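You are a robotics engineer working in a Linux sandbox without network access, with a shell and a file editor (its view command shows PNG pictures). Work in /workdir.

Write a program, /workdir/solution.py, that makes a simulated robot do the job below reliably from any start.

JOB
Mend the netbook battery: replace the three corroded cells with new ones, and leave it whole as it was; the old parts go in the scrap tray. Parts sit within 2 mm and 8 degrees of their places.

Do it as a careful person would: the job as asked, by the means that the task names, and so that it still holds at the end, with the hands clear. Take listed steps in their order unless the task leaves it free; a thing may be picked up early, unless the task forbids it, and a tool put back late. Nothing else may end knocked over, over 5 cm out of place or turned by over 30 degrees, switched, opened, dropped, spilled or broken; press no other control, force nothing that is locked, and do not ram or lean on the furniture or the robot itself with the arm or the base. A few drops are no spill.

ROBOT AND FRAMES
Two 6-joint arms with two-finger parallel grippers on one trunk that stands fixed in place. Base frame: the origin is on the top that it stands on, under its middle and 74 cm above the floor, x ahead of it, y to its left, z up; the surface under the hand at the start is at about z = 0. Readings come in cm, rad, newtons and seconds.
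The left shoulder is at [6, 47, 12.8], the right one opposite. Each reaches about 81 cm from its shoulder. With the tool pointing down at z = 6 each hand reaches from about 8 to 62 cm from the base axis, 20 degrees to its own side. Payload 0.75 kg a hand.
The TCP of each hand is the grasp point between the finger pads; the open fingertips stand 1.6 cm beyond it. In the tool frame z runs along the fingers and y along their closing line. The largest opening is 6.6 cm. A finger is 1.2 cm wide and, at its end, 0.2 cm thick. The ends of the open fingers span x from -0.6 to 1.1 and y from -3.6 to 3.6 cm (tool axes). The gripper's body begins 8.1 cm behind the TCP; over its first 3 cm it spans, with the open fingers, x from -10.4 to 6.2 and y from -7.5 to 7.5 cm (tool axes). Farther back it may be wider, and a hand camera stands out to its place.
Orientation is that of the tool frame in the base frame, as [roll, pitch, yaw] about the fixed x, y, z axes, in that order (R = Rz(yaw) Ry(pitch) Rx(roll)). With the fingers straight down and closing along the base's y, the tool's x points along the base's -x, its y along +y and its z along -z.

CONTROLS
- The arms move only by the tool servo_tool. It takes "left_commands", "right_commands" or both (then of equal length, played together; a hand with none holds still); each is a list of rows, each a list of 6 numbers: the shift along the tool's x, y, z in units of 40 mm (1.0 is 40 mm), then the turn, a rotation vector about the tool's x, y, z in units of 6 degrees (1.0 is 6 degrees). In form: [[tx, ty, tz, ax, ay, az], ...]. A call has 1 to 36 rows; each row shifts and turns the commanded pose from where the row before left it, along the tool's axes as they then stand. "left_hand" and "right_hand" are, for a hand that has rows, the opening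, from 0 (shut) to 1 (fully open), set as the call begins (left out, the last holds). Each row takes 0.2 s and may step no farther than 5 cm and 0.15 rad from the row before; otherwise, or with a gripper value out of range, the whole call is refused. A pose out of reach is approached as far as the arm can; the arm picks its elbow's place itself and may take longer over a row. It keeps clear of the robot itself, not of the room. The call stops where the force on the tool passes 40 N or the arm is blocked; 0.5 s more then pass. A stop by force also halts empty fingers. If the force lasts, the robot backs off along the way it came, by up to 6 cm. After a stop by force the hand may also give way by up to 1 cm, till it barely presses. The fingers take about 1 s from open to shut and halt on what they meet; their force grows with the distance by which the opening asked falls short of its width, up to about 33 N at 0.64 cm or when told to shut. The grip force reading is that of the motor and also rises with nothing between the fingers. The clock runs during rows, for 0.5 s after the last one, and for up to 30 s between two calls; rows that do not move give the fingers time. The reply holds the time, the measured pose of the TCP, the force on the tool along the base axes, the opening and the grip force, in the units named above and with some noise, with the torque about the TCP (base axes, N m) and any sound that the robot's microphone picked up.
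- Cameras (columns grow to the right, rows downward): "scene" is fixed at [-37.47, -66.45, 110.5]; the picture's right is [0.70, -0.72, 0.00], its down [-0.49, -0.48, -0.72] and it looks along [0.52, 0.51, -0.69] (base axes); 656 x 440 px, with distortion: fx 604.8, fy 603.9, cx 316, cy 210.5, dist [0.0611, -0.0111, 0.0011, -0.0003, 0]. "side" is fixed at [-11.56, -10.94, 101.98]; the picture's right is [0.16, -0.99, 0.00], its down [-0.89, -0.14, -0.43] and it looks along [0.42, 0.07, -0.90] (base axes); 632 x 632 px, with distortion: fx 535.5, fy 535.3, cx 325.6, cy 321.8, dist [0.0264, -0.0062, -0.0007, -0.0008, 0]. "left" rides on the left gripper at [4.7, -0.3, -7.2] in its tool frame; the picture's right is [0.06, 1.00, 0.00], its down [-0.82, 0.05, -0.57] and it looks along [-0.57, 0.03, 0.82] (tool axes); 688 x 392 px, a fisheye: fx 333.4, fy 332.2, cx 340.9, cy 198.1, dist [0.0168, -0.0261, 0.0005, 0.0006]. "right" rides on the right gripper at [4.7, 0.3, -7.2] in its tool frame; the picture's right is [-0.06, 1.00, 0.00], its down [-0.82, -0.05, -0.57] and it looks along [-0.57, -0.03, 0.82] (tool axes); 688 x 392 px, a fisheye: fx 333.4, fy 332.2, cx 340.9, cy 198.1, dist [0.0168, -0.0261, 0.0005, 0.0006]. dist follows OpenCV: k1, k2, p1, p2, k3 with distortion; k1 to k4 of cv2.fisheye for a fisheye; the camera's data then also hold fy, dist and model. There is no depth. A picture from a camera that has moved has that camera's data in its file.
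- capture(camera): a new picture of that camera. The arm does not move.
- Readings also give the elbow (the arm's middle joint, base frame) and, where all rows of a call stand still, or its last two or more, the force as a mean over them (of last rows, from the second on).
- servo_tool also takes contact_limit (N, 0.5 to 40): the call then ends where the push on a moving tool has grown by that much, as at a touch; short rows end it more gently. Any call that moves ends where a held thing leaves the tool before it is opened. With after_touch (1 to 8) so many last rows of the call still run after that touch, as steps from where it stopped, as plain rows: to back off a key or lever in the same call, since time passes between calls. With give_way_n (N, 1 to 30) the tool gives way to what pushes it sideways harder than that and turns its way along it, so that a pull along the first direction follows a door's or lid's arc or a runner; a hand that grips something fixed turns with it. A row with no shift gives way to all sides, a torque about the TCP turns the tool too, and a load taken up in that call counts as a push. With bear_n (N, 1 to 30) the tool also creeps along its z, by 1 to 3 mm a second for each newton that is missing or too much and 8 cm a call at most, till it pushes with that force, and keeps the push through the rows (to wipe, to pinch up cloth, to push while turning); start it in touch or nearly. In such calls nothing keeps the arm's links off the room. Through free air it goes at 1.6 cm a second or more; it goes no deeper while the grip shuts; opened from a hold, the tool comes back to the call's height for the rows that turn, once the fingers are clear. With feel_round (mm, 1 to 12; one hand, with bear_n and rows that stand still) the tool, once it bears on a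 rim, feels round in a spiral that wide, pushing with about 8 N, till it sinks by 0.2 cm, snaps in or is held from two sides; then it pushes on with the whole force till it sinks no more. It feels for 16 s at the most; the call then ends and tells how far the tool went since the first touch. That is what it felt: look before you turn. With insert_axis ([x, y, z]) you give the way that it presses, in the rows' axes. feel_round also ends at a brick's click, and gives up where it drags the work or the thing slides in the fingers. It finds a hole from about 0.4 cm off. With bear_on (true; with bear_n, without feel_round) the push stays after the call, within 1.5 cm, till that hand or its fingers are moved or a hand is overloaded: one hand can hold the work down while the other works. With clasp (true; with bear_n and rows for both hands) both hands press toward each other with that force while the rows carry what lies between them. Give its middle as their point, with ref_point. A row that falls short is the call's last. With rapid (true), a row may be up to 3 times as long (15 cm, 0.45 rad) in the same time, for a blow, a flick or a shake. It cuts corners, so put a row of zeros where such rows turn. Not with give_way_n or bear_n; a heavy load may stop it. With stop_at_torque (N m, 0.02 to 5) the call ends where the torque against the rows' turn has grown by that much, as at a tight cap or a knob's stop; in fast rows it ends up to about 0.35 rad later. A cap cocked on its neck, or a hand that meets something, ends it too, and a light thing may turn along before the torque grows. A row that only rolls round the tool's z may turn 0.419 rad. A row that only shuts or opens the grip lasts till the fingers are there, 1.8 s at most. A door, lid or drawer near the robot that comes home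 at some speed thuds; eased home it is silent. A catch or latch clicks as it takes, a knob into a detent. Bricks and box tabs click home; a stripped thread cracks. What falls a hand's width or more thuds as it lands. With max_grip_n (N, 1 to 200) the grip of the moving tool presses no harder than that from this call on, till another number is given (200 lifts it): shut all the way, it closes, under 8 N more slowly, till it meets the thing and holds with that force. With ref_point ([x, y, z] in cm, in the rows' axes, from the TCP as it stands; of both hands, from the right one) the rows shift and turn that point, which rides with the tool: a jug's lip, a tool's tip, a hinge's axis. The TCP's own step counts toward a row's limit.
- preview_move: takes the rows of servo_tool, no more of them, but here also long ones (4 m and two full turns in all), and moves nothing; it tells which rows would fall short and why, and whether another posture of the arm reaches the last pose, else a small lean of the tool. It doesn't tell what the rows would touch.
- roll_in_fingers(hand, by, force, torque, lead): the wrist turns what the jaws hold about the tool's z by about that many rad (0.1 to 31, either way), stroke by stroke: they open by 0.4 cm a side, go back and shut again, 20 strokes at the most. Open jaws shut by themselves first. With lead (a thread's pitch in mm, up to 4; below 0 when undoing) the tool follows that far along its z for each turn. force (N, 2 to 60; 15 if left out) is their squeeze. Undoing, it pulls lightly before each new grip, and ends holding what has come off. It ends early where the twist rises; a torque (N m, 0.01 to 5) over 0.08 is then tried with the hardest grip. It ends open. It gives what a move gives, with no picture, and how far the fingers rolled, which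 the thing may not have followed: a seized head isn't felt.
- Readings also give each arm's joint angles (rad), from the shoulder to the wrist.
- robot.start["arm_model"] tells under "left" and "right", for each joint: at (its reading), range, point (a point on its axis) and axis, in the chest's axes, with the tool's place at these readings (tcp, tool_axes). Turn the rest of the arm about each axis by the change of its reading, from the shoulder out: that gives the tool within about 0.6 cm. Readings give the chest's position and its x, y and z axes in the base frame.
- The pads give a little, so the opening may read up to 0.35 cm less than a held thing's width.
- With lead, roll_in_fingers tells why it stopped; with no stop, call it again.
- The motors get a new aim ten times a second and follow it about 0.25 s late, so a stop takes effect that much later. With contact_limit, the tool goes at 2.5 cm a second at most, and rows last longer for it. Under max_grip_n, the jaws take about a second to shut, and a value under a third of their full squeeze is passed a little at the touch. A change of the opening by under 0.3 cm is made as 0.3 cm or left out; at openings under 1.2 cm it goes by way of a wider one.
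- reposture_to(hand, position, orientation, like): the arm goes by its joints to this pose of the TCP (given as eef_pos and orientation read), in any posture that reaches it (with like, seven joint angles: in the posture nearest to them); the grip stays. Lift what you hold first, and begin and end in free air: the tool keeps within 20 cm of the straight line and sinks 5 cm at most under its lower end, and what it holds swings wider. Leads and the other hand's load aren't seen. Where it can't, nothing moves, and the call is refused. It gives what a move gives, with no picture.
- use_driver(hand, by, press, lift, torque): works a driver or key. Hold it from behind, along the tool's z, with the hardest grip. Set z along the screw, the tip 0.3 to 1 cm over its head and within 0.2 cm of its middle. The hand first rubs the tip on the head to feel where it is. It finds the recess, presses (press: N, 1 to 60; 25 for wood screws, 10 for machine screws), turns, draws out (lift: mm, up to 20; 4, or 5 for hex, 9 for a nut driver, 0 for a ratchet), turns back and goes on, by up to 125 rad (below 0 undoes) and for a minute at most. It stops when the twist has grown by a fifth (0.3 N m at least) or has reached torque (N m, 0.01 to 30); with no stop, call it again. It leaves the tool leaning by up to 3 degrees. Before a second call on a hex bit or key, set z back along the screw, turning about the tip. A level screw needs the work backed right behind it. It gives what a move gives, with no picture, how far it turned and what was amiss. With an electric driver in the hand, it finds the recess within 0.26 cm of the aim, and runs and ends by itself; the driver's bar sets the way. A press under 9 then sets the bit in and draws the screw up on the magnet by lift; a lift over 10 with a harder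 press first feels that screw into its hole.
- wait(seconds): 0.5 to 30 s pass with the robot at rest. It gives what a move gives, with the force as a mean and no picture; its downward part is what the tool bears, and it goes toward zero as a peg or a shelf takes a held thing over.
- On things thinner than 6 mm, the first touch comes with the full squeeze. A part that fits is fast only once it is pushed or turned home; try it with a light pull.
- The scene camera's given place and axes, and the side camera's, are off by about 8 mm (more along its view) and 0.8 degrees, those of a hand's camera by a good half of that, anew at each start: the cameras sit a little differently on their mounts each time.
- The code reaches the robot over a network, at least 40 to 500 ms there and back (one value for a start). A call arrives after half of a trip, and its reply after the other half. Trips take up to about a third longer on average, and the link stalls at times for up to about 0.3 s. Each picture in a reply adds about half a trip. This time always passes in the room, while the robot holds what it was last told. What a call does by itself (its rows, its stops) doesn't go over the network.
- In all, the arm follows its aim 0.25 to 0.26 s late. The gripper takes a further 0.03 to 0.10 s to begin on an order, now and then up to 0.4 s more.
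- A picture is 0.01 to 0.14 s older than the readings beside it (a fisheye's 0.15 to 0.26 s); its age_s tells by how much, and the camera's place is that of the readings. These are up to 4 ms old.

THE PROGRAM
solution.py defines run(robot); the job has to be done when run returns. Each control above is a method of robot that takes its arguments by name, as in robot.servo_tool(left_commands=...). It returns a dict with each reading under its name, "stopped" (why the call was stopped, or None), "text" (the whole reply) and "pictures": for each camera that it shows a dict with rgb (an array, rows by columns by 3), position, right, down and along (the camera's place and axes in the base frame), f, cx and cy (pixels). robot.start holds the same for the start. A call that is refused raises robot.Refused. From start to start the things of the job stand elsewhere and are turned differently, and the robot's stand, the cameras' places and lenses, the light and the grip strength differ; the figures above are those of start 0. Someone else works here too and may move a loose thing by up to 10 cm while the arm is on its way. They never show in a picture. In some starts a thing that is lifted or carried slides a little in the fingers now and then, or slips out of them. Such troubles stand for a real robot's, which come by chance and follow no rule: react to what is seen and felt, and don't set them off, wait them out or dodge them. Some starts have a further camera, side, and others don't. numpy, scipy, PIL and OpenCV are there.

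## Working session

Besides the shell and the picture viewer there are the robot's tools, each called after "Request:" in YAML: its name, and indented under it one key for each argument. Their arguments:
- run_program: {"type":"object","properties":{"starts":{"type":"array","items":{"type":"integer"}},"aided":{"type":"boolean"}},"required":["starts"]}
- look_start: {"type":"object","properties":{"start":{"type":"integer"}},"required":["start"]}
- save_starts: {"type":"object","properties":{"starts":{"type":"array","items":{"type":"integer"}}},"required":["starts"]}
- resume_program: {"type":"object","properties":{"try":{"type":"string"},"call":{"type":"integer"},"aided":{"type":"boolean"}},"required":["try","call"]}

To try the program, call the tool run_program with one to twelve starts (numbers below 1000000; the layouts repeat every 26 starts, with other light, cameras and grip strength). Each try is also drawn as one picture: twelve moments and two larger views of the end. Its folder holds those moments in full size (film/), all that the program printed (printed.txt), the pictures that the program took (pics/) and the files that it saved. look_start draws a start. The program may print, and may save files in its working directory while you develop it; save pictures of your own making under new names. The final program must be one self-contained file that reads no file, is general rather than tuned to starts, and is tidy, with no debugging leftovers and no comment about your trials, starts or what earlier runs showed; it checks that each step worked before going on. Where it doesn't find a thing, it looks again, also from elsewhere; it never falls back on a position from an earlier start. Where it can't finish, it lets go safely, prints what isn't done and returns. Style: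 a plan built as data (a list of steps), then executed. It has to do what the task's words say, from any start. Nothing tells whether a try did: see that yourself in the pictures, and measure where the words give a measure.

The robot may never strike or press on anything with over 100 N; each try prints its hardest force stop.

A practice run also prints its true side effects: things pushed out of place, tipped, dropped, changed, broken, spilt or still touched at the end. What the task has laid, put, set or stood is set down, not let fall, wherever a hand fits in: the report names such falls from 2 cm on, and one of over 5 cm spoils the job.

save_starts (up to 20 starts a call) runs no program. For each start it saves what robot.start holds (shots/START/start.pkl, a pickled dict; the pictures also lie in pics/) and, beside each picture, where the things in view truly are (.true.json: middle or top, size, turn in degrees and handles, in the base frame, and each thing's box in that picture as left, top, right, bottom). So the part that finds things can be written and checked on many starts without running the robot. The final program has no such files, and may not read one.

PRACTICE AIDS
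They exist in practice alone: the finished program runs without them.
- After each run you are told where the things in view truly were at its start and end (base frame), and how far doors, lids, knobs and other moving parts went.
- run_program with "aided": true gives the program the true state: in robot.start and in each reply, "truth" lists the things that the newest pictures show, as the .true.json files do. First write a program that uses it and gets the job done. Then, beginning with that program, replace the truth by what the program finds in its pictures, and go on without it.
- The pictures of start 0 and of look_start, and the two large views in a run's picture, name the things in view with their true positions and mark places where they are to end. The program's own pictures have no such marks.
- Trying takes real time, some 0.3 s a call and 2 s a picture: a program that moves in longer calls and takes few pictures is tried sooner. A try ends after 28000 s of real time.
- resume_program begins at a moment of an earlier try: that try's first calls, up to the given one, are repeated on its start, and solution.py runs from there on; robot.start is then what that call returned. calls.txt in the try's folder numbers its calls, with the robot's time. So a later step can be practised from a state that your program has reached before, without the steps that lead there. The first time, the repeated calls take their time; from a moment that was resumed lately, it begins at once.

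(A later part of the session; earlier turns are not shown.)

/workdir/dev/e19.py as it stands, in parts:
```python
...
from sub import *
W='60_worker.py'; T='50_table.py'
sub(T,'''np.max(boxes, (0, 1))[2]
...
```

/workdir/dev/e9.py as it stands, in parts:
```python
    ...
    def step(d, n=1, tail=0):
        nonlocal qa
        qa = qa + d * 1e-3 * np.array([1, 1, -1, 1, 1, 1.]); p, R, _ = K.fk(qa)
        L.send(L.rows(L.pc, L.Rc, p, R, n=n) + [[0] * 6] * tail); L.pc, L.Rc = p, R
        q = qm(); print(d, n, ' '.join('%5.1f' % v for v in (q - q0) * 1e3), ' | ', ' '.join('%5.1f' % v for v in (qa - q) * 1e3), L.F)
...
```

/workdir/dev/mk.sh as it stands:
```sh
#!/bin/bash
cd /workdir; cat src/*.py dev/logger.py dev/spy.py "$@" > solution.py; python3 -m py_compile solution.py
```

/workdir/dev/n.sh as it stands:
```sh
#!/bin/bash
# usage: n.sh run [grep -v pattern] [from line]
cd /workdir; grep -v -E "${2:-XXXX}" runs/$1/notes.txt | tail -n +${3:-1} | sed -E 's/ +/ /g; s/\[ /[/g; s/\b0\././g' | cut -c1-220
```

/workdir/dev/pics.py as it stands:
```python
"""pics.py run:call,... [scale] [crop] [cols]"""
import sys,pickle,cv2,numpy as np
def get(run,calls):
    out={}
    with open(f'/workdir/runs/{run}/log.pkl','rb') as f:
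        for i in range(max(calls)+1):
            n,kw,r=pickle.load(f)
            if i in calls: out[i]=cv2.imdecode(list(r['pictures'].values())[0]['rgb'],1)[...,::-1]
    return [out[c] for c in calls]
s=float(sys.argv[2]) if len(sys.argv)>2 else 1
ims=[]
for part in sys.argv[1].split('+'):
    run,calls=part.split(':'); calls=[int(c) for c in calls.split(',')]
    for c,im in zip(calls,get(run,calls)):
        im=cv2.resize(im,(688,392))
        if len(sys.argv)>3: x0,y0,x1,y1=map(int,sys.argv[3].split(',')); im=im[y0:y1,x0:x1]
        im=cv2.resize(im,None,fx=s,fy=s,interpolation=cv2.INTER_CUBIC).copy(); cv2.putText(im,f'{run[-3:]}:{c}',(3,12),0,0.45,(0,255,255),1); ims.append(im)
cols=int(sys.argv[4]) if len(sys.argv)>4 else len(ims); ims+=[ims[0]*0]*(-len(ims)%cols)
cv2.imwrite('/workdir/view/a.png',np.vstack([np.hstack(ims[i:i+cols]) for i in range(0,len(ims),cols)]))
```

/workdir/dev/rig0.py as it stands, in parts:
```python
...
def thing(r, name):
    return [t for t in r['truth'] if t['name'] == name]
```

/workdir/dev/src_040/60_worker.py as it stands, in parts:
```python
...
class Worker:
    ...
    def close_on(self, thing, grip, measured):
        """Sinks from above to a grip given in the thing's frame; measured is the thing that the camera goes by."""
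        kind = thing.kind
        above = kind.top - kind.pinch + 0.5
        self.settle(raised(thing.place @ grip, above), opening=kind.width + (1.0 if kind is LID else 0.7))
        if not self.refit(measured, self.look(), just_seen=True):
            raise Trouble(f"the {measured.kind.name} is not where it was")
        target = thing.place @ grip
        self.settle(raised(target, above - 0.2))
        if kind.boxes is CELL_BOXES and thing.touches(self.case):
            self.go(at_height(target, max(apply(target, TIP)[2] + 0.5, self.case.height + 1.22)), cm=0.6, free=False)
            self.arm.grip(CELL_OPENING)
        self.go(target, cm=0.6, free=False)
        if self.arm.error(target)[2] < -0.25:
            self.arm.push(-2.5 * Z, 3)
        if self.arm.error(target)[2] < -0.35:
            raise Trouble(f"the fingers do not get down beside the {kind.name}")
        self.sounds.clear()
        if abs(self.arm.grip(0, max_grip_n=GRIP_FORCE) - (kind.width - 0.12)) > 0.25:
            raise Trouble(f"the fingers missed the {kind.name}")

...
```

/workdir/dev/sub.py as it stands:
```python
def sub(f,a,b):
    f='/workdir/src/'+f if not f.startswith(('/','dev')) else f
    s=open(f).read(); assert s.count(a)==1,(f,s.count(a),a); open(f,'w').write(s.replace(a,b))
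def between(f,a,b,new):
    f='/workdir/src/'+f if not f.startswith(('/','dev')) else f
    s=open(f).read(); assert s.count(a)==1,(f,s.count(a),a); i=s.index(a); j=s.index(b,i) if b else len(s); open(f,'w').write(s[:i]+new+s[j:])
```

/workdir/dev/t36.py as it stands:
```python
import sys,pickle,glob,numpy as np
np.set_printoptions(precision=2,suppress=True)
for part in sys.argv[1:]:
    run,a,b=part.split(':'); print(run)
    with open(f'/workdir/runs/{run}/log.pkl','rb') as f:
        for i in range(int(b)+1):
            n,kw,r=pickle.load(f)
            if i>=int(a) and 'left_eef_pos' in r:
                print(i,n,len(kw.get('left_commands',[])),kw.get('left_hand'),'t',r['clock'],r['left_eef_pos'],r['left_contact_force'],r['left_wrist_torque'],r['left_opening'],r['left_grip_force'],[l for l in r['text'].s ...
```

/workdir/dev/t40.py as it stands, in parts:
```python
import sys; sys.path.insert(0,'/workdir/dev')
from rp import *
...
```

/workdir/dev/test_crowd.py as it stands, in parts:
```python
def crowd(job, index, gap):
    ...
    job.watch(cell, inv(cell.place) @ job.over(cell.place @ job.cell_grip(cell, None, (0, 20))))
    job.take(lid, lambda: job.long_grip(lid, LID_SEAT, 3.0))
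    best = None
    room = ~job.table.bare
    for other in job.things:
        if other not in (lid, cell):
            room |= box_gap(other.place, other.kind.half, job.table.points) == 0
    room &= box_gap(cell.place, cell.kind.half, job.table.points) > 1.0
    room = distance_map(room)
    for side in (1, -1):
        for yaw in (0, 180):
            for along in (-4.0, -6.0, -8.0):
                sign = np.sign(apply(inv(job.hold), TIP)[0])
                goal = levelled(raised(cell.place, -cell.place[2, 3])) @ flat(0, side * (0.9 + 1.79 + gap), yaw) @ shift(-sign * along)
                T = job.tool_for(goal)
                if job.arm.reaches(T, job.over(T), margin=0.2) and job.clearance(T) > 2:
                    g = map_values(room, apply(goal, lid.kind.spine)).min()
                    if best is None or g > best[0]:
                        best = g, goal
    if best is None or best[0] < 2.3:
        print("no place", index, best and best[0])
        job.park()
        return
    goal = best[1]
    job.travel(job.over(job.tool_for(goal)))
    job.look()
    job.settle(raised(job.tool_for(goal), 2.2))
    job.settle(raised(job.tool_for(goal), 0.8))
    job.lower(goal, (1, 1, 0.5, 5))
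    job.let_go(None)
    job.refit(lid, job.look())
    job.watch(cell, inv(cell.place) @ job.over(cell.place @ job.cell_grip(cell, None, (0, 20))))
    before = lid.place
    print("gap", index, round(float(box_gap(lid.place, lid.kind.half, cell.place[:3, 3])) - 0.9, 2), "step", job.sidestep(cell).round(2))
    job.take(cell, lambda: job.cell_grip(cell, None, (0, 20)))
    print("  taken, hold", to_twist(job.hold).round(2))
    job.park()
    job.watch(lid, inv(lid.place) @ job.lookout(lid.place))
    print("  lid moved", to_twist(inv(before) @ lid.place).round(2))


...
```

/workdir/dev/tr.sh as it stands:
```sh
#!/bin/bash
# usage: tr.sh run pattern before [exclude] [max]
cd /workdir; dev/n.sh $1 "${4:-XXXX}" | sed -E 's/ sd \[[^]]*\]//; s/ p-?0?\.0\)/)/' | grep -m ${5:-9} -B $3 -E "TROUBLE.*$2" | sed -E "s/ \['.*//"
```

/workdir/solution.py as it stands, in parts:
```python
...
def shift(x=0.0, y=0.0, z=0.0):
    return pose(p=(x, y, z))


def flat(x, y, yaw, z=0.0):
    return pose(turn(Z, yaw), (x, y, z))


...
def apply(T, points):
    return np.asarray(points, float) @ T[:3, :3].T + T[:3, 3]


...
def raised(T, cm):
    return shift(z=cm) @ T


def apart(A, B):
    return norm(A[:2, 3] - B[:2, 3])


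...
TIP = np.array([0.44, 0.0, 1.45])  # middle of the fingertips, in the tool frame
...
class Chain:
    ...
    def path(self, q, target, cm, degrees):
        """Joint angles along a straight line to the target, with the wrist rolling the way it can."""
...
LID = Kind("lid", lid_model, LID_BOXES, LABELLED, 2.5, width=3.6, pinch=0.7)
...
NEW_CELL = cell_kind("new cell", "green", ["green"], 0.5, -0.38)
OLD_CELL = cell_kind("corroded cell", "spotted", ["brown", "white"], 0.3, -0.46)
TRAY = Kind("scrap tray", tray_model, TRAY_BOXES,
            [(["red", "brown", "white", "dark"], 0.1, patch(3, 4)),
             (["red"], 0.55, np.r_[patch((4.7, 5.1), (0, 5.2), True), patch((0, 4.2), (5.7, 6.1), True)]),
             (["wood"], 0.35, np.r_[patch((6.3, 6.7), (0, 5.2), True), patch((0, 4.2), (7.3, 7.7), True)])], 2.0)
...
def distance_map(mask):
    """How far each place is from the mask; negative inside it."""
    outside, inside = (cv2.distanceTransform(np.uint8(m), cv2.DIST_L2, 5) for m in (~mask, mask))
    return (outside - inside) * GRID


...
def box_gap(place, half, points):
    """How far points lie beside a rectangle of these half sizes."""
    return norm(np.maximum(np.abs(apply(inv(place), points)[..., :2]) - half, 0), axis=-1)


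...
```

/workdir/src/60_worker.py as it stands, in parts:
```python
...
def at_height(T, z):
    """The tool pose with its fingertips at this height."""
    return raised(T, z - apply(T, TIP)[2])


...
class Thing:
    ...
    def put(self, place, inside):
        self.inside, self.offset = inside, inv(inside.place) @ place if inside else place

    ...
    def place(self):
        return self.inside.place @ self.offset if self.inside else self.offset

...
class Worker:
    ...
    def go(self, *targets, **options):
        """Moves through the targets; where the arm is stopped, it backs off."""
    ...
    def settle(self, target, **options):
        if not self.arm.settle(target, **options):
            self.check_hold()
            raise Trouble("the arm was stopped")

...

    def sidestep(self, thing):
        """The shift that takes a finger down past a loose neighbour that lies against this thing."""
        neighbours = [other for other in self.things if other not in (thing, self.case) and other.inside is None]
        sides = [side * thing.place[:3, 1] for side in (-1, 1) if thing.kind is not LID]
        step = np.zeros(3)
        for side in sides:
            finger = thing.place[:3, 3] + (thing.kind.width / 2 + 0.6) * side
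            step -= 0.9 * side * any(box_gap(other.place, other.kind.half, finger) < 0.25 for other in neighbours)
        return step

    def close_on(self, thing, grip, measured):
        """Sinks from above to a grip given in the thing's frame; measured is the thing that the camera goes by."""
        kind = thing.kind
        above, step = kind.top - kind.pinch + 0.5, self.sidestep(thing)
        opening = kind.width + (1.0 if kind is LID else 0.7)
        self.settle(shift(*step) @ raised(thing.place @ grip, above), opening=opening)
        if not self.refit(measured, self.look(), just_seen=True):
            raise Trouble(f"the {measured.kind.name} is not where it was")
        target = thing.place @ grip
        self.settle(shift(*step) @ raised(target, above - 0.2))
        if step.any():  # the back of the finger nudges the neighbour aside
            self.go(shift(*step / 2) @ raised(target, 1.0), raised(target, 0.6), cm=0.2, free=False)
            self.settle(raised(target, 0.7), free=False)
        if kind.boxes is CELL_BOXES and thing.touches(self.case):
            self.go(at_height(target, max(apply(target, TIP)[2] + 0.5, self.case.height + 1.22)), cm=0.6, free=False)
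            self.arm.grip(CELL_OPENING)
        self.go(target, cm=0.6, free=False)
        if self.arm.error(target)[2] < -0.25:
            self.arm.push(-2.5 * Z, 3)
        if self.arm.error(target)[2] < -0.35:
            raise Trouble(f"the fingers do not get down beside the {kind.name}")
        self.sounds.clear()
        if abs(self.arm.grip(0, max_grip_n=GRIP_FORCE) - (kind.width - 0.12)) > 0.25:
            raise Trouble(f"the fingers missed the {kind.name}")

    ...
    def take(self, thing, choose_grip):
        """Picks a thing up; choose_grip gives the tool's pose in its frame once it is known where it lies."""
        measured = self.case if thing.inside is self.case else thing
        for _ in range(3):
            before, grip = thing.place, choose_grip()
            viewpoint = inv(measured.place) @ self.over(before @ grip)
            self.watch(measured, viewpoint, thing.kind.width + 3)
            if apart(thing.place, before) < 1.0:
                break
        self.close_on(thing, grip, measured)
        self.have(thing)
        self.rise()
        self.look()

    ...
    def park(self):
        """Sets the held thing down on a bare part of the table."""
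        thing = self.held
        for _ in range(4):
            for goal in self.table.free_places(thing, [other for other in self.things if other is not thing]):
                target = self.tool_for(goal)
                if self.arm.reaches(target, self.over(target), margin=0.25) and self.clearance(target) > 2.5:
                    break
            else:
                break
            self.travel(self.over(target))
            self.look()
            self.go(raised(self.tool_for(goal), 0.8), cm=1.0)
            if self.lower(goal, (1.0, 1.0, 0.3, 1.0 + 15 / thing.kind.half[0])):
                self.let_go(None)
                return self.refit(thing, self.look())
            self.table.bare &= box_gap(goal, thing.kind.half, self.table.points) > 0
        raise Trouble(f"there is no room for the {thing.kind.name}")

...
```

```bash
cd /workdir; awk '/STEP crowd 2/{f=1} f' runs/045_start218/notes.txt | cut -c1-150 | sed -n 12,42p
```

```text
[131]   hold lid w 3.51 sh 0.92 iv 0.66 n 171 sd [0.01 0.02 0.01] d [ 0.   -0.01 -0.01 -0.22 -0.17 -0.05]
[131]   lower True (45.89 14.97 0.00 y-99.4 p0.0) [0.09 0.12 0.03 0.56]
[132]    grip (4.15,) 4.1
[134]   refit lid OK (45.98 14.85 -0.08 y-99.6 p0.0) sh 0.92 iv 0.84 n 215 sd [0.01 0.02 0.02] d [ 0.   -0.   -0.08  0.01  0.07  0.03]
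[136]   refit new cell OK (50.15 22.40 0.76 y-99.4 p0.0) sh 1.00 iv 1.00 n 104 sd [0.01 0.01 0.05] d [-0.02  0.2  -0.14  0.   -0.07 -0.02]
[138]   refit new cell OK (50.13 22.38 0.78 y-99.3 p0.0) sh 1.00 iv 1.00 n 104 sd [0.02 0.01 0.05] d [ 0.02 -0.01 -0.12  0.   -0.07  0.09]
[141]    settle l z 2.20 [-0.1   0.01 -0.05 -0.06]
[142]   refit new cell OK (50.12 22.39 0.80 y-99.4 p0.0) sh 0.88 iv 0.83 n 82 sd [0.01 0.01 0.03] d [-0.   -0.01  0.01  0.   -0.11 -0.11]
[144]    settle l z 2.01 [ 0.04 -0.04 -0.1  -0.13]
[148]    settle l z 1.13 [-0.62  0.08 -0.98 -0.54]
[150]    push l -2.5 tip [51.07 22.22  2.1 ] [ 5.9 -3.5 24.5]  True
[150] TROUBLE the fingers do not get down beside the new cell ['crowd:1912', 'take:1311', 'close_on:1287']
[150] RECOVER
[151] STEP crowd 2 t 242
[153]   refit new cell OK (49.70 22.42 0.75 y-99.2 p0.0) sh 1.00 iv 1.00 n 104 sd [0.02 0.01 0.05] d [ 0.03 -0.42 -0.15 -0.   -0.04  0.23]
[155]   refit lid OK (45.68 14.90 -0.06 y-99.2 p0.0) sh 0.92 iv 0.84 n 215 sd [0.01 0.02 0.03] d [-0.   -0.3  -0.06  0.02  0.08  0.35]
[156]    settle l z 2.89 [-0.09 -0.09  0.05  0.24]
[157]   refit lid OK (45.66 14.92 -0.08 y-99.2 p0.0) sh 0.92 iv 0.84 n 215 sd [0.01 0.01 0.02] d [-0.01 -0.02 -0.02  0.03  0.16  0.  ]
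[158]    settle l z 2.67 [-0.04 -0.03  0.13 -0.06]
[160]    grip (0,) 3.51
[162]   hold lid w 3.51 sh 0.93 iv 0.66 n 172 sd [0.01 0.02 0.01] d [ 0.02 -0.01  0.   -0.11 -0.05 -0.32]
[164]   hold lid w 3.51 sh 0.95 iv 0.66 n 175 sd [0.01 0.02 0.01] d [-0.   -0.   -0.   -0.1   0.01 -0.  ]
[165]    settle l z 2.73 [-0.02  0.01 -0.05  0.01]
[166]    settle l z 1.33 [ 0.01 -0.05  0.09  0.12]
[168]   hold lid w 3.47 sh 0.92 iv 0.66 n 171 sd [0.01 0.02 0.01] d [ 0.   -0.   -0.01 -0.08 -0.1  -0.03]
[168]   lower True (45.66 14.97 0.00 y-99.2 p0.0) [0.01 0.13 0.08 0.72]
[169]    grip (4.15,) 4.17
[171]   refit lid OK (45.80 14.94 -0.08 y-99.0 p0.0) sh 0.91 iv 0.83 n 212 sd [0.01 0.02 0.03] d [ 0.02 -0.03 -0.08  0.01  0.08  0.05]
[173]   refit new cell OK (49.88 22.37 0.79 y-99.4 p0.0) sh 1.00 iv 1.00 n 104 sd [0.02 0.01 0.05] d [ 0.02  0.19 -0.11  0.   -0.08 -0.2 ]
[175]   refit new cell OK (49.89 22.38 0.78 y-99.3 p0.0) sh 1.00 iv 1.00 n 104 sd [0.02 0.01 0.05] d [-0.01  0.01 -0.12  0.   -0.07  0.09]
[176]    settle l z 2.20 [ 0.01 -0.04 -0.08 -0.3 ]
```

```bash
cd /workdir; python3 dev/t36.py 045_start218:139:151 | cut -c1-130; python3 dev/pics.py 045_start218:138,142,153+045_start220:$(grep -B1 -A0 "refit new cell" runs/045_start220/notes.txt | grep "refit new cell" | sed -n 4p | sed 's/\[\([0-9]*\)\].*/\1/') 0.7 2>&1 | tail -1;  awk '/STEP crowd 0/{f=1} /STEP crowd 1/{f=0} f' runs/045_start220/notes.txt | grep -E "settle|grip" | tail -7
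```

```text
045_start218
139 servo_tool 7 0.3787878787878788 t 224.5 [50.5, 22.94, 3.89] [-8.4, 5.8, 2.2] [0.24, 0.2, 0.02] 2.5 0.0 []
140 servo_tool 3 0.3787878787878788 t 225.7 [50.57, 23.11, 3.85] [7.2, -5.5, 0.2] [0.1, 0.02, -0.03] 2.5 0.1 []
141 servo_tool 3 0.3787878787878788 t 227.0 [50.52, 23.28, 3.73] [8.3, -6.2, 0.1] [-0.08, 0.1, 0.08] 2.5 0.0 []
143 servo_tool 3 None t 228.5 [50.51, 23.28, 3.65] [8.4, -5.5, 7.2] [0.12, 0.17, -0.03] 2.5 0.0 []
144 servo_tool 3 None t 229.7 [50.37, 23.33, 3.6] [-4.9, 2.9, 4.2] [-0.36, -0.15, -0.03] 2.5 0.0 []
145 servo_tool 10 None t 232.3 [50.11, 23.36, 3.6] [9.1, -5.4, 5.9] [0.24, 0.17, 0.02] 2.42 0.0 []
146 servo_tool 4 None t 233.8 [50.11, 23.36, 3.6] [-8.2, 5.7, 10.6] [-0.13, -0.17, -0.14] 2.46 0.0 []
147 servo_tool 4 None t 235.2 [50.09, 23.36, 3.58] [5.3, -2.7, 12.5] [0.0, 0.17, 0.03] 2.42 0.0 []
148 servo_tool 4 None t 236.7 [50.1, 23.36, 3.57] [3.9, -2.0, 11.8] [0.18, 0.29, 0.05] 2.42 0.0 []
149 servo_tool 5 None t 238.3 [50.29, 23.33, 3.54] [2.5, -2.1, 21.3] [0.13, 0.36, -0.02] 2.42 0.1 []
150 servo_tool 3 None t 239.5 [50.31, 23.31, 3.54] [5.9, -3.5, 24.5] [0.05, 0.41, 0.06] 2.42 0.0 []
151 servo_tool 7 None t 241.5 [50.37, 23.26, 7.12] [1.7, -0.9, -8.2] [-0.13, -0.29, -0.07] 2.5 0.1 []
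[85]    settle l z 1.41 [-0.07 -0.07 -0.02 -0.1 ]
[88]    grip (4.15,) 4.1
[96]    settle l z 2.12 [-0.08  0.   -0.01  0.28]
[98]    settle l z 1.94 [0.01 0.01 0.03 0.25]
[100]    settle l z 1.06 [-0.01  0.04  0.04 -0.08]
[102]    grip (0,) 1.7
[110]    grip (2.05,) 2.08
```

View /workdir/view/a.png

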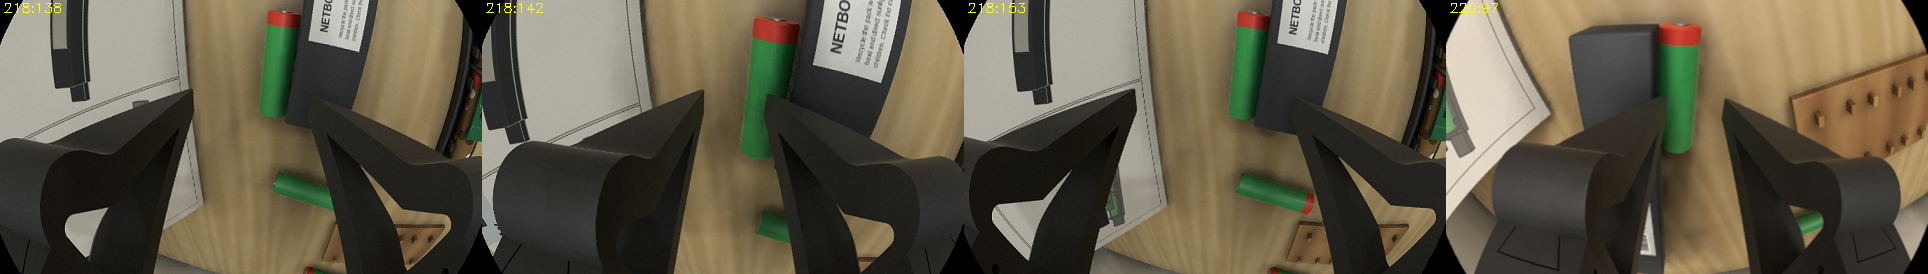

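```bash
cd /workdir; cat > /tmp/e.py <<'E'
import sys; sys.path.insert(0,'/workdir/dev')
from sub import *
between('60_worker.py','''    def sidestep(self, thing):''','''    def close_on(''','''    def make_room(self, thing, grip):
        """Nudges aside a loose neighbour that leaves no room for a finger; tells whether there was one."""
        half = thing.kind.half[1]
        top = at_height(thing.place @ grip, thing.place[2, 3] + thing.kind.top)
        tip = apply(top, TIP)
        for other in self.things:
            for side in (thing.place[:3, 1], -thing.place[:3, 1]):
                middle, finger = box_gap(other.place, other.kind.half, [tip, tip + (half + 0.6) * side])
                if finger < 0.45 < middle and other.inside is None and other.kind in (LID, TRAY, NEW_CELL, OLD_CELL):
                    low = at_height(top, min(tip[2], other.place[2, 3] + other.kind.top) - 0.35)
                    self.settle(raised(top, 1.0), opening=0)
                    self.go(raised(top, 0.35), shift(*(half + 0.2) * side) @ raised(top, 0.15),
                            shift(*(half + 1.4) * side) @ low, cm=0.25, free=False)
                    other.put(shift(*(1.2 - finger) * side) @ other.place, None)
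                    return True
        return False

''')
sub('60_worker.py','''        above, step = kind.top - kind.pinch + 0.5, self.sidestep(thing)
        opening = kind.width + (1.0 if kind is LID else 0.7)
        self.settle(shift(*step) @ raised(thing.place @ grip, above), opening=opening)
''','''        above = kind.top - kind.pinch + 0.5
        self.settle(raised(thing.place @ grip, above), opening=kind.width + (1.0 if kind is LID else 0.7))
''')
sub('60_worker.py','''        self.settle(shift(*step) @ raised(target, above - 0.2))
        if step.any():  # the back of the finger nudges the neighbour aside
            self.go(shift(*step / 2) @ raised(target, 1.0), raised(target, 0.6), cm=0.2, free=False)
            self.settle(raised(target, 0.7), free=False)
        if kind.boxes''','''        self.settle(raised(target, above - 0.2))
        if kind.boxes''')
sub('60_worker.py','''        for _ in range(3):
            before, grip = thing.place, choose_grip()
''','''        for _ in range(4):
            before, grip = thing.place, choose_grip()
''')
sub('60_worker.py','''            if apart(thing.place, before) < 1.0:
                break
        self.close_on''','''            if apart(thing.place, before) < 1.0 and not self.make_room(thing, grip):
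                break
        self.close_on''')
E
python3 /tmp/e.py; awk 'length>120' src/*.py; sed -n '/def make_room/,/def have/p' src/60_worker.py | head -28; sed -i 's/, "step", job.sidestep(cell).round(2))/)/; s/best\[0\] < 2.3/best[0] < 1.5/' dev/test_crowd.py; dev/mk.sh; cat dev/test_crowd.py >> solution.py
```

```text
    def make_room(self, thing, grip):
        """Nudges aside a loose neighbour that leaves no room for a finger; tells whether there was one."""
        half = thing.kind.half[1]
        top = at_height(thing.place @ grip, thing.place[2, 3] + thing.kind.top)
        tip = apply(top, TIP)
        for other in self.things:
            for side in (thing.place[:3, 1], -thing.place[:3, 1]):
                middle, finger = box_gap(other.place, other.kind.half, [tip, tip + (half + 0.6) * side])
                if finger < 0.45 < middle and other.inside is None and other.kind in (LID, TRAY, NEW_CELL, OLD_CELL):
                    low = at_height(top, min(tip[2], other.place[2, 3] + other.kind.top) - 0.35)
                    self.settle(raised(top, 1.0), opening=0)
                    self.go(raised(top, 0.35), shift(*(half + 0.2) * side) @ raised(top, 0.15),
                            shift(*(half + 1.4) * side) @ low, cm=0.25, free=False)
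                    other.put(shift(*(1.2 - finger) * side) @ other.place, None)
                    return True
        return False

    def close_on(self, thing, grip, measured):
        """Sinks from above to a grip given in the thing's frame; measured is the thing that the camera goes by."""
        kind = thing.kind
        above = kind.top - kind.pinch + 0.5
        self.settle(raised(thing.place @ grip, above), opening=kind.width + (1.0 if kind is LID else 0.7))
        if not self.refit(measured, self.look(), just_seen=True):
            raise Trouble(f"the {measured.kind.name} is not where it was")
        target = thing.place @ grip
        self.settle(raised(target, above - 0.2))
        if kind.boxes is CELL_BOXES and thing.touches(self.case):
            self.go(at_height(target, max(apply(target, TIP)[2] + 0.5, self.case.height + 1.22)), cm=0.6, free=False)
```

Request:
run_program:
  starts: [218,220,212,221]

```text
start 218: the program ran to its end; ended at 281 s after 155 calls; force stops 0; side effects: none; picture: runs/046_start218/film.png
truly, at the start (base frame, cm): green cell middle [49.5, 22.7, 0.9], turned -99.0 degrees; green cell middle [46.9, 33.1, 0.9], turned 164.0 degrees; green cell middle [42.6, 49.9, 0.9], turned -22.0 degrees; battery lid middle [35.6, 18.0, 2.2], turned -90.0 degrees; scrap tray top [41.3, -8.9, 0.4], turned -96.0 degrees; scrap tray middle [41.3, -8.9, 1.2], turned -96.0 degrees; battery case middle [35.6, 18.0, 1.4], turned -90.0 degrees; cell rest middle [37.6, 41.5, 0.7], turned -90.0 degrees; battery leaflet middle [65.0, 15.8, 13.3], turned -96.0 degrees
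truly, at the end (base frame, cm): protection board middle [35.3, 17.9, 2.6], turned -92.0 degrees; green cell middle [49.5, 22.7, 0.9], turned -99.0 degrees; green cell middle [51.4, 40.3, 0.9], turned 142.0 degrees; green cell middle [42.6, 49.9, 0.9], turned -22.0 degrees; battery lid middle [38.2, 31.6, 1.7], turned 151.0 degrees; corroded cell middle [35.5, 24.8, 1.2], turned -92.0 degrees; corroded cell middle [35.2, 17.9, 1.2], turned -92.0 degrees; corroded cell middle [35.0, 11.0, 1.2], turned -92.0 degrees; scrap tray top [41.4, -8.9, 0.4], turned -96.0 degrees; battery case middle [35.3, 17.9, 1.4], turned -92.0 degrees; cell rest middle [37.6, 41.5, 0.7], turned -90.0 degrees; scrap tray middle [41.4, -8.9, 1.2], turned -96.0 degrees; battery leaflet middle [65.0, 15.8, 13.3], turned -96.0 degrees
gap 0 3.44
  taken, hold [ 0.35  0.03  1.01  0.01 -3.12 -0.  ]
  lid moved [ 0.32  1.42 -3.87 -0.   -0.   -0.21]
crowd 1: the lid is not where it was
crowd 1: the lid is not where it was
crowd 1: the lid is not where it was
crowd 1: the lid is not where it was
Not done: crowd 1; crowd 2; take the hands away

start 220: the program ran to its end; ended at 319 s after 163 calls; force stops 0; side effects: none; picture: runs/046_start220/film.png
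truly, at the start (base frame, cm): green cell middle [44.4, 34.6, 0.9], turned -117.0 degrees; green cell middle [43.5, 15.3, 0.9], turned 133.0 degrees; green cell middle [39.5, 49.8, 0.9], turned -175.0 degrees; battery lid middle [30.6, 18.0, 2.2], turned -90.0 degrees; scrap tray top [32.2, -8.3, 0.4], turned -115.0 degrees; cell rest middle [32.6, 41.5, 0.7], turned -90.0 degrees; battery case middle [30.6, 18.0, 1.4], turned -90.0 degrees; scrap tray middle [32.2, -8.3, 1.2], turned -115.0 degrees
truly, at the end (base frame, cm): protection board middle [30.8, 17.6, 2.6], turned -90.0 degrees; green cell middle [46.1, 44.4, 0.9], turned -117.0 degrees; green cell middle [43.5, 15.3, 0.9], turned 133.0 degrees; green cell middle [39.5, 49.8, 0.9], turned -175.0 degrees; battery lid middle [61.0, 44.6, 1.3], turned 22.0 degrees; corroded cell middle [30.7, 24.5, 1.2], turned -90.0 degrees; corroded cell middle [30.8, 17.6, 1.2], turned -90.0 degrees; corroded cell middle [30.8, 10.7, 1.2], turned -90.0 degrees; scrap tray top [32.2, -8.3, 0.4], turned -115.0 degrees; cell rest middle [32.6, 41.5, 0.7], turned -90.0 degrees; battery case middle [30.8, 17.6, 1.4], turned -90.0 degrees; scrap tray middle [32.2, -8.3, 1.2], turned -115.0 degrees; battery leaflet middle [60.0, 11.1, 13.3], turned -95.0 degrees
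gap 0 0.27
  taken, hold [ 0.4   0.03  0.81  3.14 -0.01 -0.05]
  lid moved [ 0.05 -1.28  0.01  0.    0.    0.07]
no place 1 1.0
no place 2 0.5
The battery is mended.

start 212: the program ran to its end; ended at 368 s after 240 calls; force stops 0; side effects: none; picture: runs/046_start212/film.png
truly, at the start (base frame, cm): green cell middle [45.8, 49.3, 0.9], turned -174.0 degrees; green cell middle [40.0, 17.9, 0.9], turned -104.0 degrees; green cell middle [23.1, 29.2, 0.9], turned -69.0 degrees; battery lid middle [30.6, 18.0, 2.2], turned -90.0 degrees; scrap tray top [29.9, -6.2, 0.4], turned -67.0 degrees; cell rest middle [32.6, 41.5, 0.7], turned -90.0 degrees; battery case middle [30.6, 18.0, 1.4], turned -90.0 degrees
truly, at the end (base frame, cm): protection board middle [31.0, 17.7, 2.6], turned -93.0 degrees; green cell middle [45.8, 49.3, 0.9], turned -174.0 degrees; green cell middle [37.5, 6.5, 0.9], turned -84.0 degrees; green cell middle [17.8, 25.7, 0.9], turned -90.0 degrees; battery lid middle [25.3, 36.1, 1.8], turned 107.0 degrees; corroded cell middle [31.4, 24.7, 1.2], turned -93.0 degrees; corroded cell middle [31.0, 17.8, 1.2], turned -93.0 degrees; corroded cell middle [30.6, 10.9, 1.2], turned -93.0 degrees; scrap tray top [29.9, -6.2, 0.4], turned -67.0 degrees; battery case middle [31.1, 17.8, 1.4], turned -93.0 degrees; cell rest middle [32.6, 41.5, 0.7], turned -90.0 degrees; scrap tray middle [29.9, -6.2, 1.2], turned -67.0 degrees; battery leaflet middle [57.9, 13.1, 13.3], turned -94.0 degrees
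gap 0 0.18
crowd 0: the fingers do not get down beside the new cell
gap 0 0.25
  taken, hold [ 0.47  0.01  1.04 -3.14 -0.    0.05]
  lid moved [ 0.13  1.47 -0.01  0.    0.   -0.07]
no place 1 -0.75
gap 2 0.63
  taken, hold [ 0.64  0.01  0.96  3.14 -0.   -0.05]
  lid moved [-0.09 -2.19  0.1   0.    0.01 -0.07]
The battery is mended.

start 221: the program ran to its end; ended at 303 s after 182 calls; force stops 0; side effects: none; picture: runs/046_start221/film.png
truly, at the start (base frame, cm): green cell middle [22.1, 45.5, 0.9], turned 42.0 degrees; green cell middle [21.8, 29.6, 0.9], turned -31.0 degrees; green cell middle [50.0, 34.1, 0.9], turned -162.0 degrees; battery lid middle [30.6, 18.0, 2.2], turned -90.0 degrees; scrap tray top [21.9, -6.6, 0.4], turned -101.0 degrees; cell rest middle [32.6, 41.5, 0.7], turned -90.0 degrees; battery case middle [30.6, 18.0, 1.4], turned -90.0 degrees
truly, at the end (base frame, cm): protection board middle [30.7, 17.8, 2.6], turned -90.0 degrees; green cell middle [22.1, 45.5, 0.9], turned 42.0 degrees; green cell middle [21.8, 29.6, 0.9], turned -31.0 degrees; green cell middle [50.4, 33.2, 0.9], turned -160.0 degrees; battery lid middle [56.3, 42.2, 1.3], turned 16.0 degrees; corroded cell middle [30.7, 24.7, 1.2], turned -90.0 degrees; corroded cell middle [30.7, 17.8, 1.2], turned -90.0 degrees; corroded cell middle [30.7, 10.9, 1.2], turned -90.0 degrees; scrap tray top [21.9, -6.6, 0.4], turned -101.0 degrees; cell rest middle [32.6, 41.5, 0.7], turned -90.0 degrees; battery case middle [30.7, 17.8, 1.4], turned -90.0 degrees; scrap tray middle [21.9, -6.6, 1.2], turned -101.0 degrees; battery leaflet middle [56.0, 6.8, 13.3], turned -104.0 degrees
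no place 0 0.5
no place 1 -1.75
gap 2 0.82
crowd 2: the fingers do not get down beside the new cell
no place 2 0.7
The battery is mended.
```

```bash
cd /workdir; dev/tr.sh 046_start212 'do not get down' 11 | cut -c1-140; dev/tr.sh 046_start221 'do not get down' 11 | cut -c1-140
```

```text
[90] lower True (39.17 25.07 .00 y76.9) [.06 .06 .05 .32]
[91] grip (4.15,) 4.2
[93] refit lid OK (39.06 25.05 -.04 y77.0) sh .90 iv .83 n 212 d [-.13 .15 -.04 .05 . .08]
[95] refit new cell OK (40.51 18.59 .70 y-102.9) sh 1.00 iv 1.00 n 104 d [.01 .04 -.2 . -.04 .18]
[97] refit new cell OK (40.51 18.63 .74 y-103.0) sh 1.00 iv 1.00 n 104 d [-.04 -.01 -.16 -. -.02 -.04]
[98] settle l z 2.64 [-.08 . -.07 -.18]
[102] refit new cell OK (40.49 18.62 .78 y-103.1) sh 1.00 iv 1.00 n 104 d [.01 -.01 -.12 . -.08 -.12]
[103] settle l z 2.19 [.02 -.06 -.07 -.02]
[104] refit new cell OK (40.50 18.61 .80 y-103.1) sh 1.00 iv .94 n 98 d [.01 .01 .02 . -.04 -.03]
[107] settle l z 2.01 [-.1 . -.09 -.17]
[109] push l -2.5 tip [40.93 18.42 .97] [.9 -.7 12.2] True
[109] TROUBLE the fingers do not get down beside the new cell
[133] refit lid OK (56.68 39.67 -.04 y18.8) sh .91 iv .84 n 215 d [.01 -.15 -.04 -.01 .07 -.01]
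[135] refit new cell OK (50.26 33.77 .78 y-160.9) sh .91 iv 1.00 n 98 d [-.02 .88 -.12 -. -.01 .18]
[137] refit new cell OK (50.25 33.76 .76 y-161.0) sh .93 iv 1.00 n 99 d [.01 . -.14 . -.01 -.08]
[139] refit new cell OK (50.22 33.76 .78 y-161.1) sh .96 iv 1.00 n 101 d [.03 -.01 -.12 . -.01 -.06]
[140] settle l z 2.68 [.05 -.03 .14 .3 ]
[144] refit new cell OK (50.04 34.44 .79 y-161.1) sh .98 iv .93 n 96 d [-.04 -.7 -.11 . -.01 .01]
[146] refit new cell OK (50.03 34.42 .77 y-161.0) sh .93 iv 1.00 n 99 d [.01 .02 -.13 . -.01 .02]
[148] settle l z 2.18 [-.01 .04 -.07 -.15]
[149] refit new cell OK (50.01 34.42 .78 y-161.1) sh .89 iv .86 n 82 d [.02 -.01 .01 -. -.03 -.09]
[152] settle l z 1.99 [-.09 .16 -.14 .4 ]
[154] push l -2.5 tip [50.33 33.82 1.24] [5.3 -3.5 16.5] True
[154] TROUBLE the fingers do not get down beside the new cell
```

```bash
cd /workdir; python3 dev/t36.py 046_start212:98:109 046_start221:140:154 | cut -c1-100; python3 dev/pics.py 046_start212:97,102,104+046_start221:139,146,149 0.6 2>&1 | tail -1
```

```text
046_start212
98 servo_tool 6 0.0 t 156.0 [39.86, 18.72, 4.29] [1.6, -1.2, 4.8] [0.15, 0.31, 0.1] 0.0 24.0 []
99 servo_tool 16 None t 159.8 [37.83, 19.29, 3.58] [6.0, -4.9, 2.7] [0.14, 0.0, -0.01] 0.0 23.3 []
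100 servo_tool 7 None t 161.8 [37.66, 19.28, 7.42] [1.2, -1.4, -7.1] [-0.19, -0.28, -0.08] 0.0 23.5 
101 servo_tool 3 0.7272727272727273 t 163.0 [39.68, 18.67, 7.68] [-7.7, 6.9, -1.5] [-0.17, -0.28, -0
103 servo_tool 6 0.3787878787878788 t 164.9 [39.76, 18.79, 3.84] [0.1, 0.0, 4.9] [0.21, 0.23, 0.05] 
105 servo_tool 3 None t 166.2 [39.96, 18.65, 3.65] [-5.2, 5.2, 2.3] [0.27, 0.18, -0.01] 2.47 0.1 []
106 servo_tool 3 None t 167.3 [39.74, 18.85, 3.41] [7.0, -6.1, -4.3] [-0.07, -0.15, -0.1] 2.47 0.0 [
107 servo_tool 3 None t 168.5 [39.88, 18.71, 3.69] [-0.8, 0.4, -3.5] [0.08, 0.13, 0.1] 2.47 0.2 []
108 servo_tool 5 None t 170.1 [40.11, 18.62, 2.59] [-1.6, 2.1, 10.0] [0.48, 0.32, -0.04] 2.4 0.0 []
109 servo_tool 3 None t 171.2 [40.14, 18.6, 2.55] [0.9, -0.7, 12.2] [0.35, 0.25, -0.1] 2.38 0.1 []
046_start221
140 servo_tool 6 0.0 t 243.7 [49.51, 33.22, 4.04] [1.5, -0.2, 5.3] [0.15, 0.33, -0.04] 0.0 21.2 []
141 servo_tool 16 None t 247.5 [49.01, 35.04, 3.45] [9.8, -2.6, 0.1] [0.01, 0.38, 0.04] 0.0 20.6 []
142 servo_tool 8 None t 249.7 [49.04, 35.01, 7.69] [0.7, 0.7, -7.7] [-0.16, -0.33, 0.09] 0.0 21.3 []
143 servo_tool 3 0.7272727272727273 t 250.9 [49.48, 33.03, 7.41] [-9.0, 3.4, -0.7] [-0.15, -0.38, 0.
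145 servo_tool 3 0.7272727272727273 t 252.1 [49.41, 33.79, 7.52] [11.8, -3.9, -2.9] [0.17, 0.27, -0.
147 servo_tool 6 0.3787878787878788 t 254.3 [49.37, 33.73, 3.79] [1.5, -1.0, 6.1] [0.19, 0.35, -0.06
148 servo_tool 3 0.3787878787878788 t 255.5 [49.39, 33.8, 3.74] [-9.0, 2.2, 2.8] [-0.14, -0.32, 0.08
150 servo_tool 3 None t 256.7 [49.45, 33.71, 3.63] [-0.5, -1.0, 8.9] [0.24, 0.38, -0.04] 2.52 0.1 []
151 servo_tool 3 None t 257.9 [49.45, 33.71, 3.62] [2.0, -2.6, 5.7] [0.16, 0.27, -0.04] 2.5 0.0 []
152 servo_tool 3 None t 259.1 [49.44, 33.71, 3.62] [5.2, -2.6, 4.2] [0.14, 0.15, -0.07] 2.47 0.1 []
153 servo_tool 5 None t 260.7 [49.62, 33.49, 2.76] [-0.9, -2.3, 15.3] [0.45, 0.63, -0.04] 2.42 0.1 [
154 servo_tool 3 None t 261.8 [49.64, 33.41, 2.72] [5.3, -3.5, 16.5] [0.47, 0.67, -0.08] 2.42 0.0 []
```

View /workdir/view/a.png

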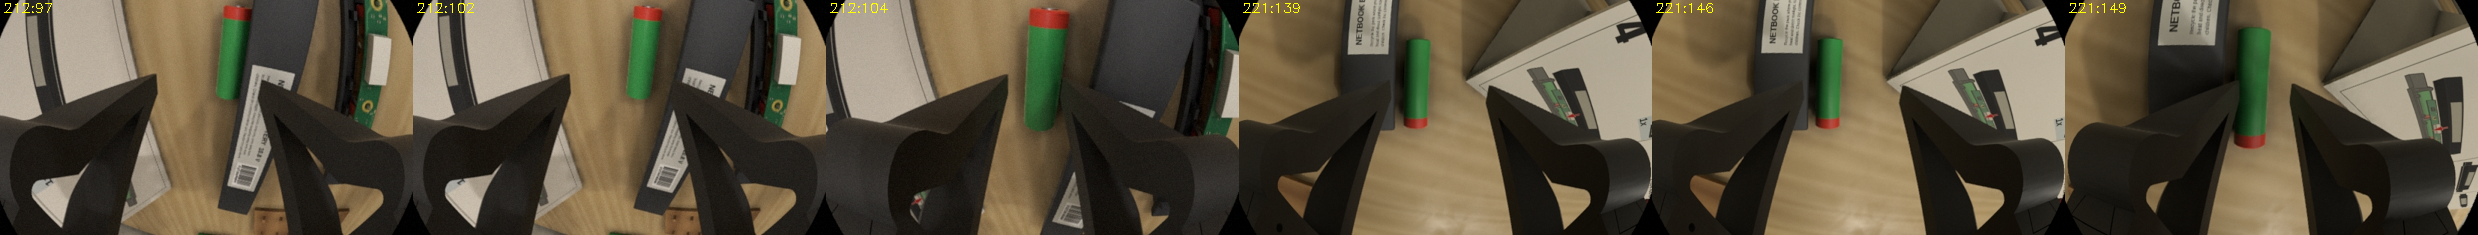

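```bash
cd /workdir; cat > /tmp/e.py <<'E'
import sys; sys.path.insert(0,'/workdir/dev')
from sub import *
between('60_worker.py','''    def make_room(self, thing, grip):''','''    def close_on(''','''    def make_room(self, thing, grip):
        """Nudges aside a loose neighbour that leaves no room for a finger; tells whether there was one."""
        half = thing.kind.half[1]
        top = at_height(thing.place @ grip, thing.place[2, 3] + thing.kind.top)
        tip = apply(top, TIP)
        for other in self.things:
            if other.inside or other.kind not in (LID, TRAY, NEW_CELL, OLD_CELL):
                continue
            for side in (thing.place[:3, 1], -thing.place[:3, 1]):
                gap, nearer = box_gap(other.place, other.kind.half, [tip, tip + 0.5 * side])
                needed = half + 1.15 + 2.5 * max(-top[:3, 2] @ side, 0)
                if nearer + 0.3 < gap < needed:
                    start = shift(*min(gap - 0.45, half + 0.3) * side) @ top
                    low = at_height(top, min(tip[2], other.place[2, 3] + other.kind.top) - 0.35)
                    self.settle(raised(start, 1.2), opening=0)
                    self.go(raised(start, 0.35), shift(*(needed + 0.7) * side) @ low, cm=0.25, free=False)
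                    other.put(shift(*(needed + 1.0 - gap) * side) @ other.place, None)
                    return True
        return False

''')
E
python3 /tmp/e.py; awk 'length>120' src/*.py; cat > /tmp/e.py <<'E'
p='/workdir/dev/test_crowd.py'
s=open(p).read()
s=s.replace('best[0] < 1.5','best[0] < 2.05')
s=s.replace('for along in (-4.0, -6.0, -8.0):','for along in (-4.0, -6.0, -8.0, -10.0):')
s=s.replace('''    room = distance_map(room)
''','''    room |= box_gap(flat(job.case.place[0, 3] + 2, job.case.place[1, 3] + 23.5, -90), np.array([3.0, 6.0]), job.table.points) == 0
    room = distance_map(room)
''')
open(p,'w').write(s)
E
python3 /tmp/e.py; dev/mk.sh; cat dev/test_crowd.py >> solution.py
```

```text
(no output)
```

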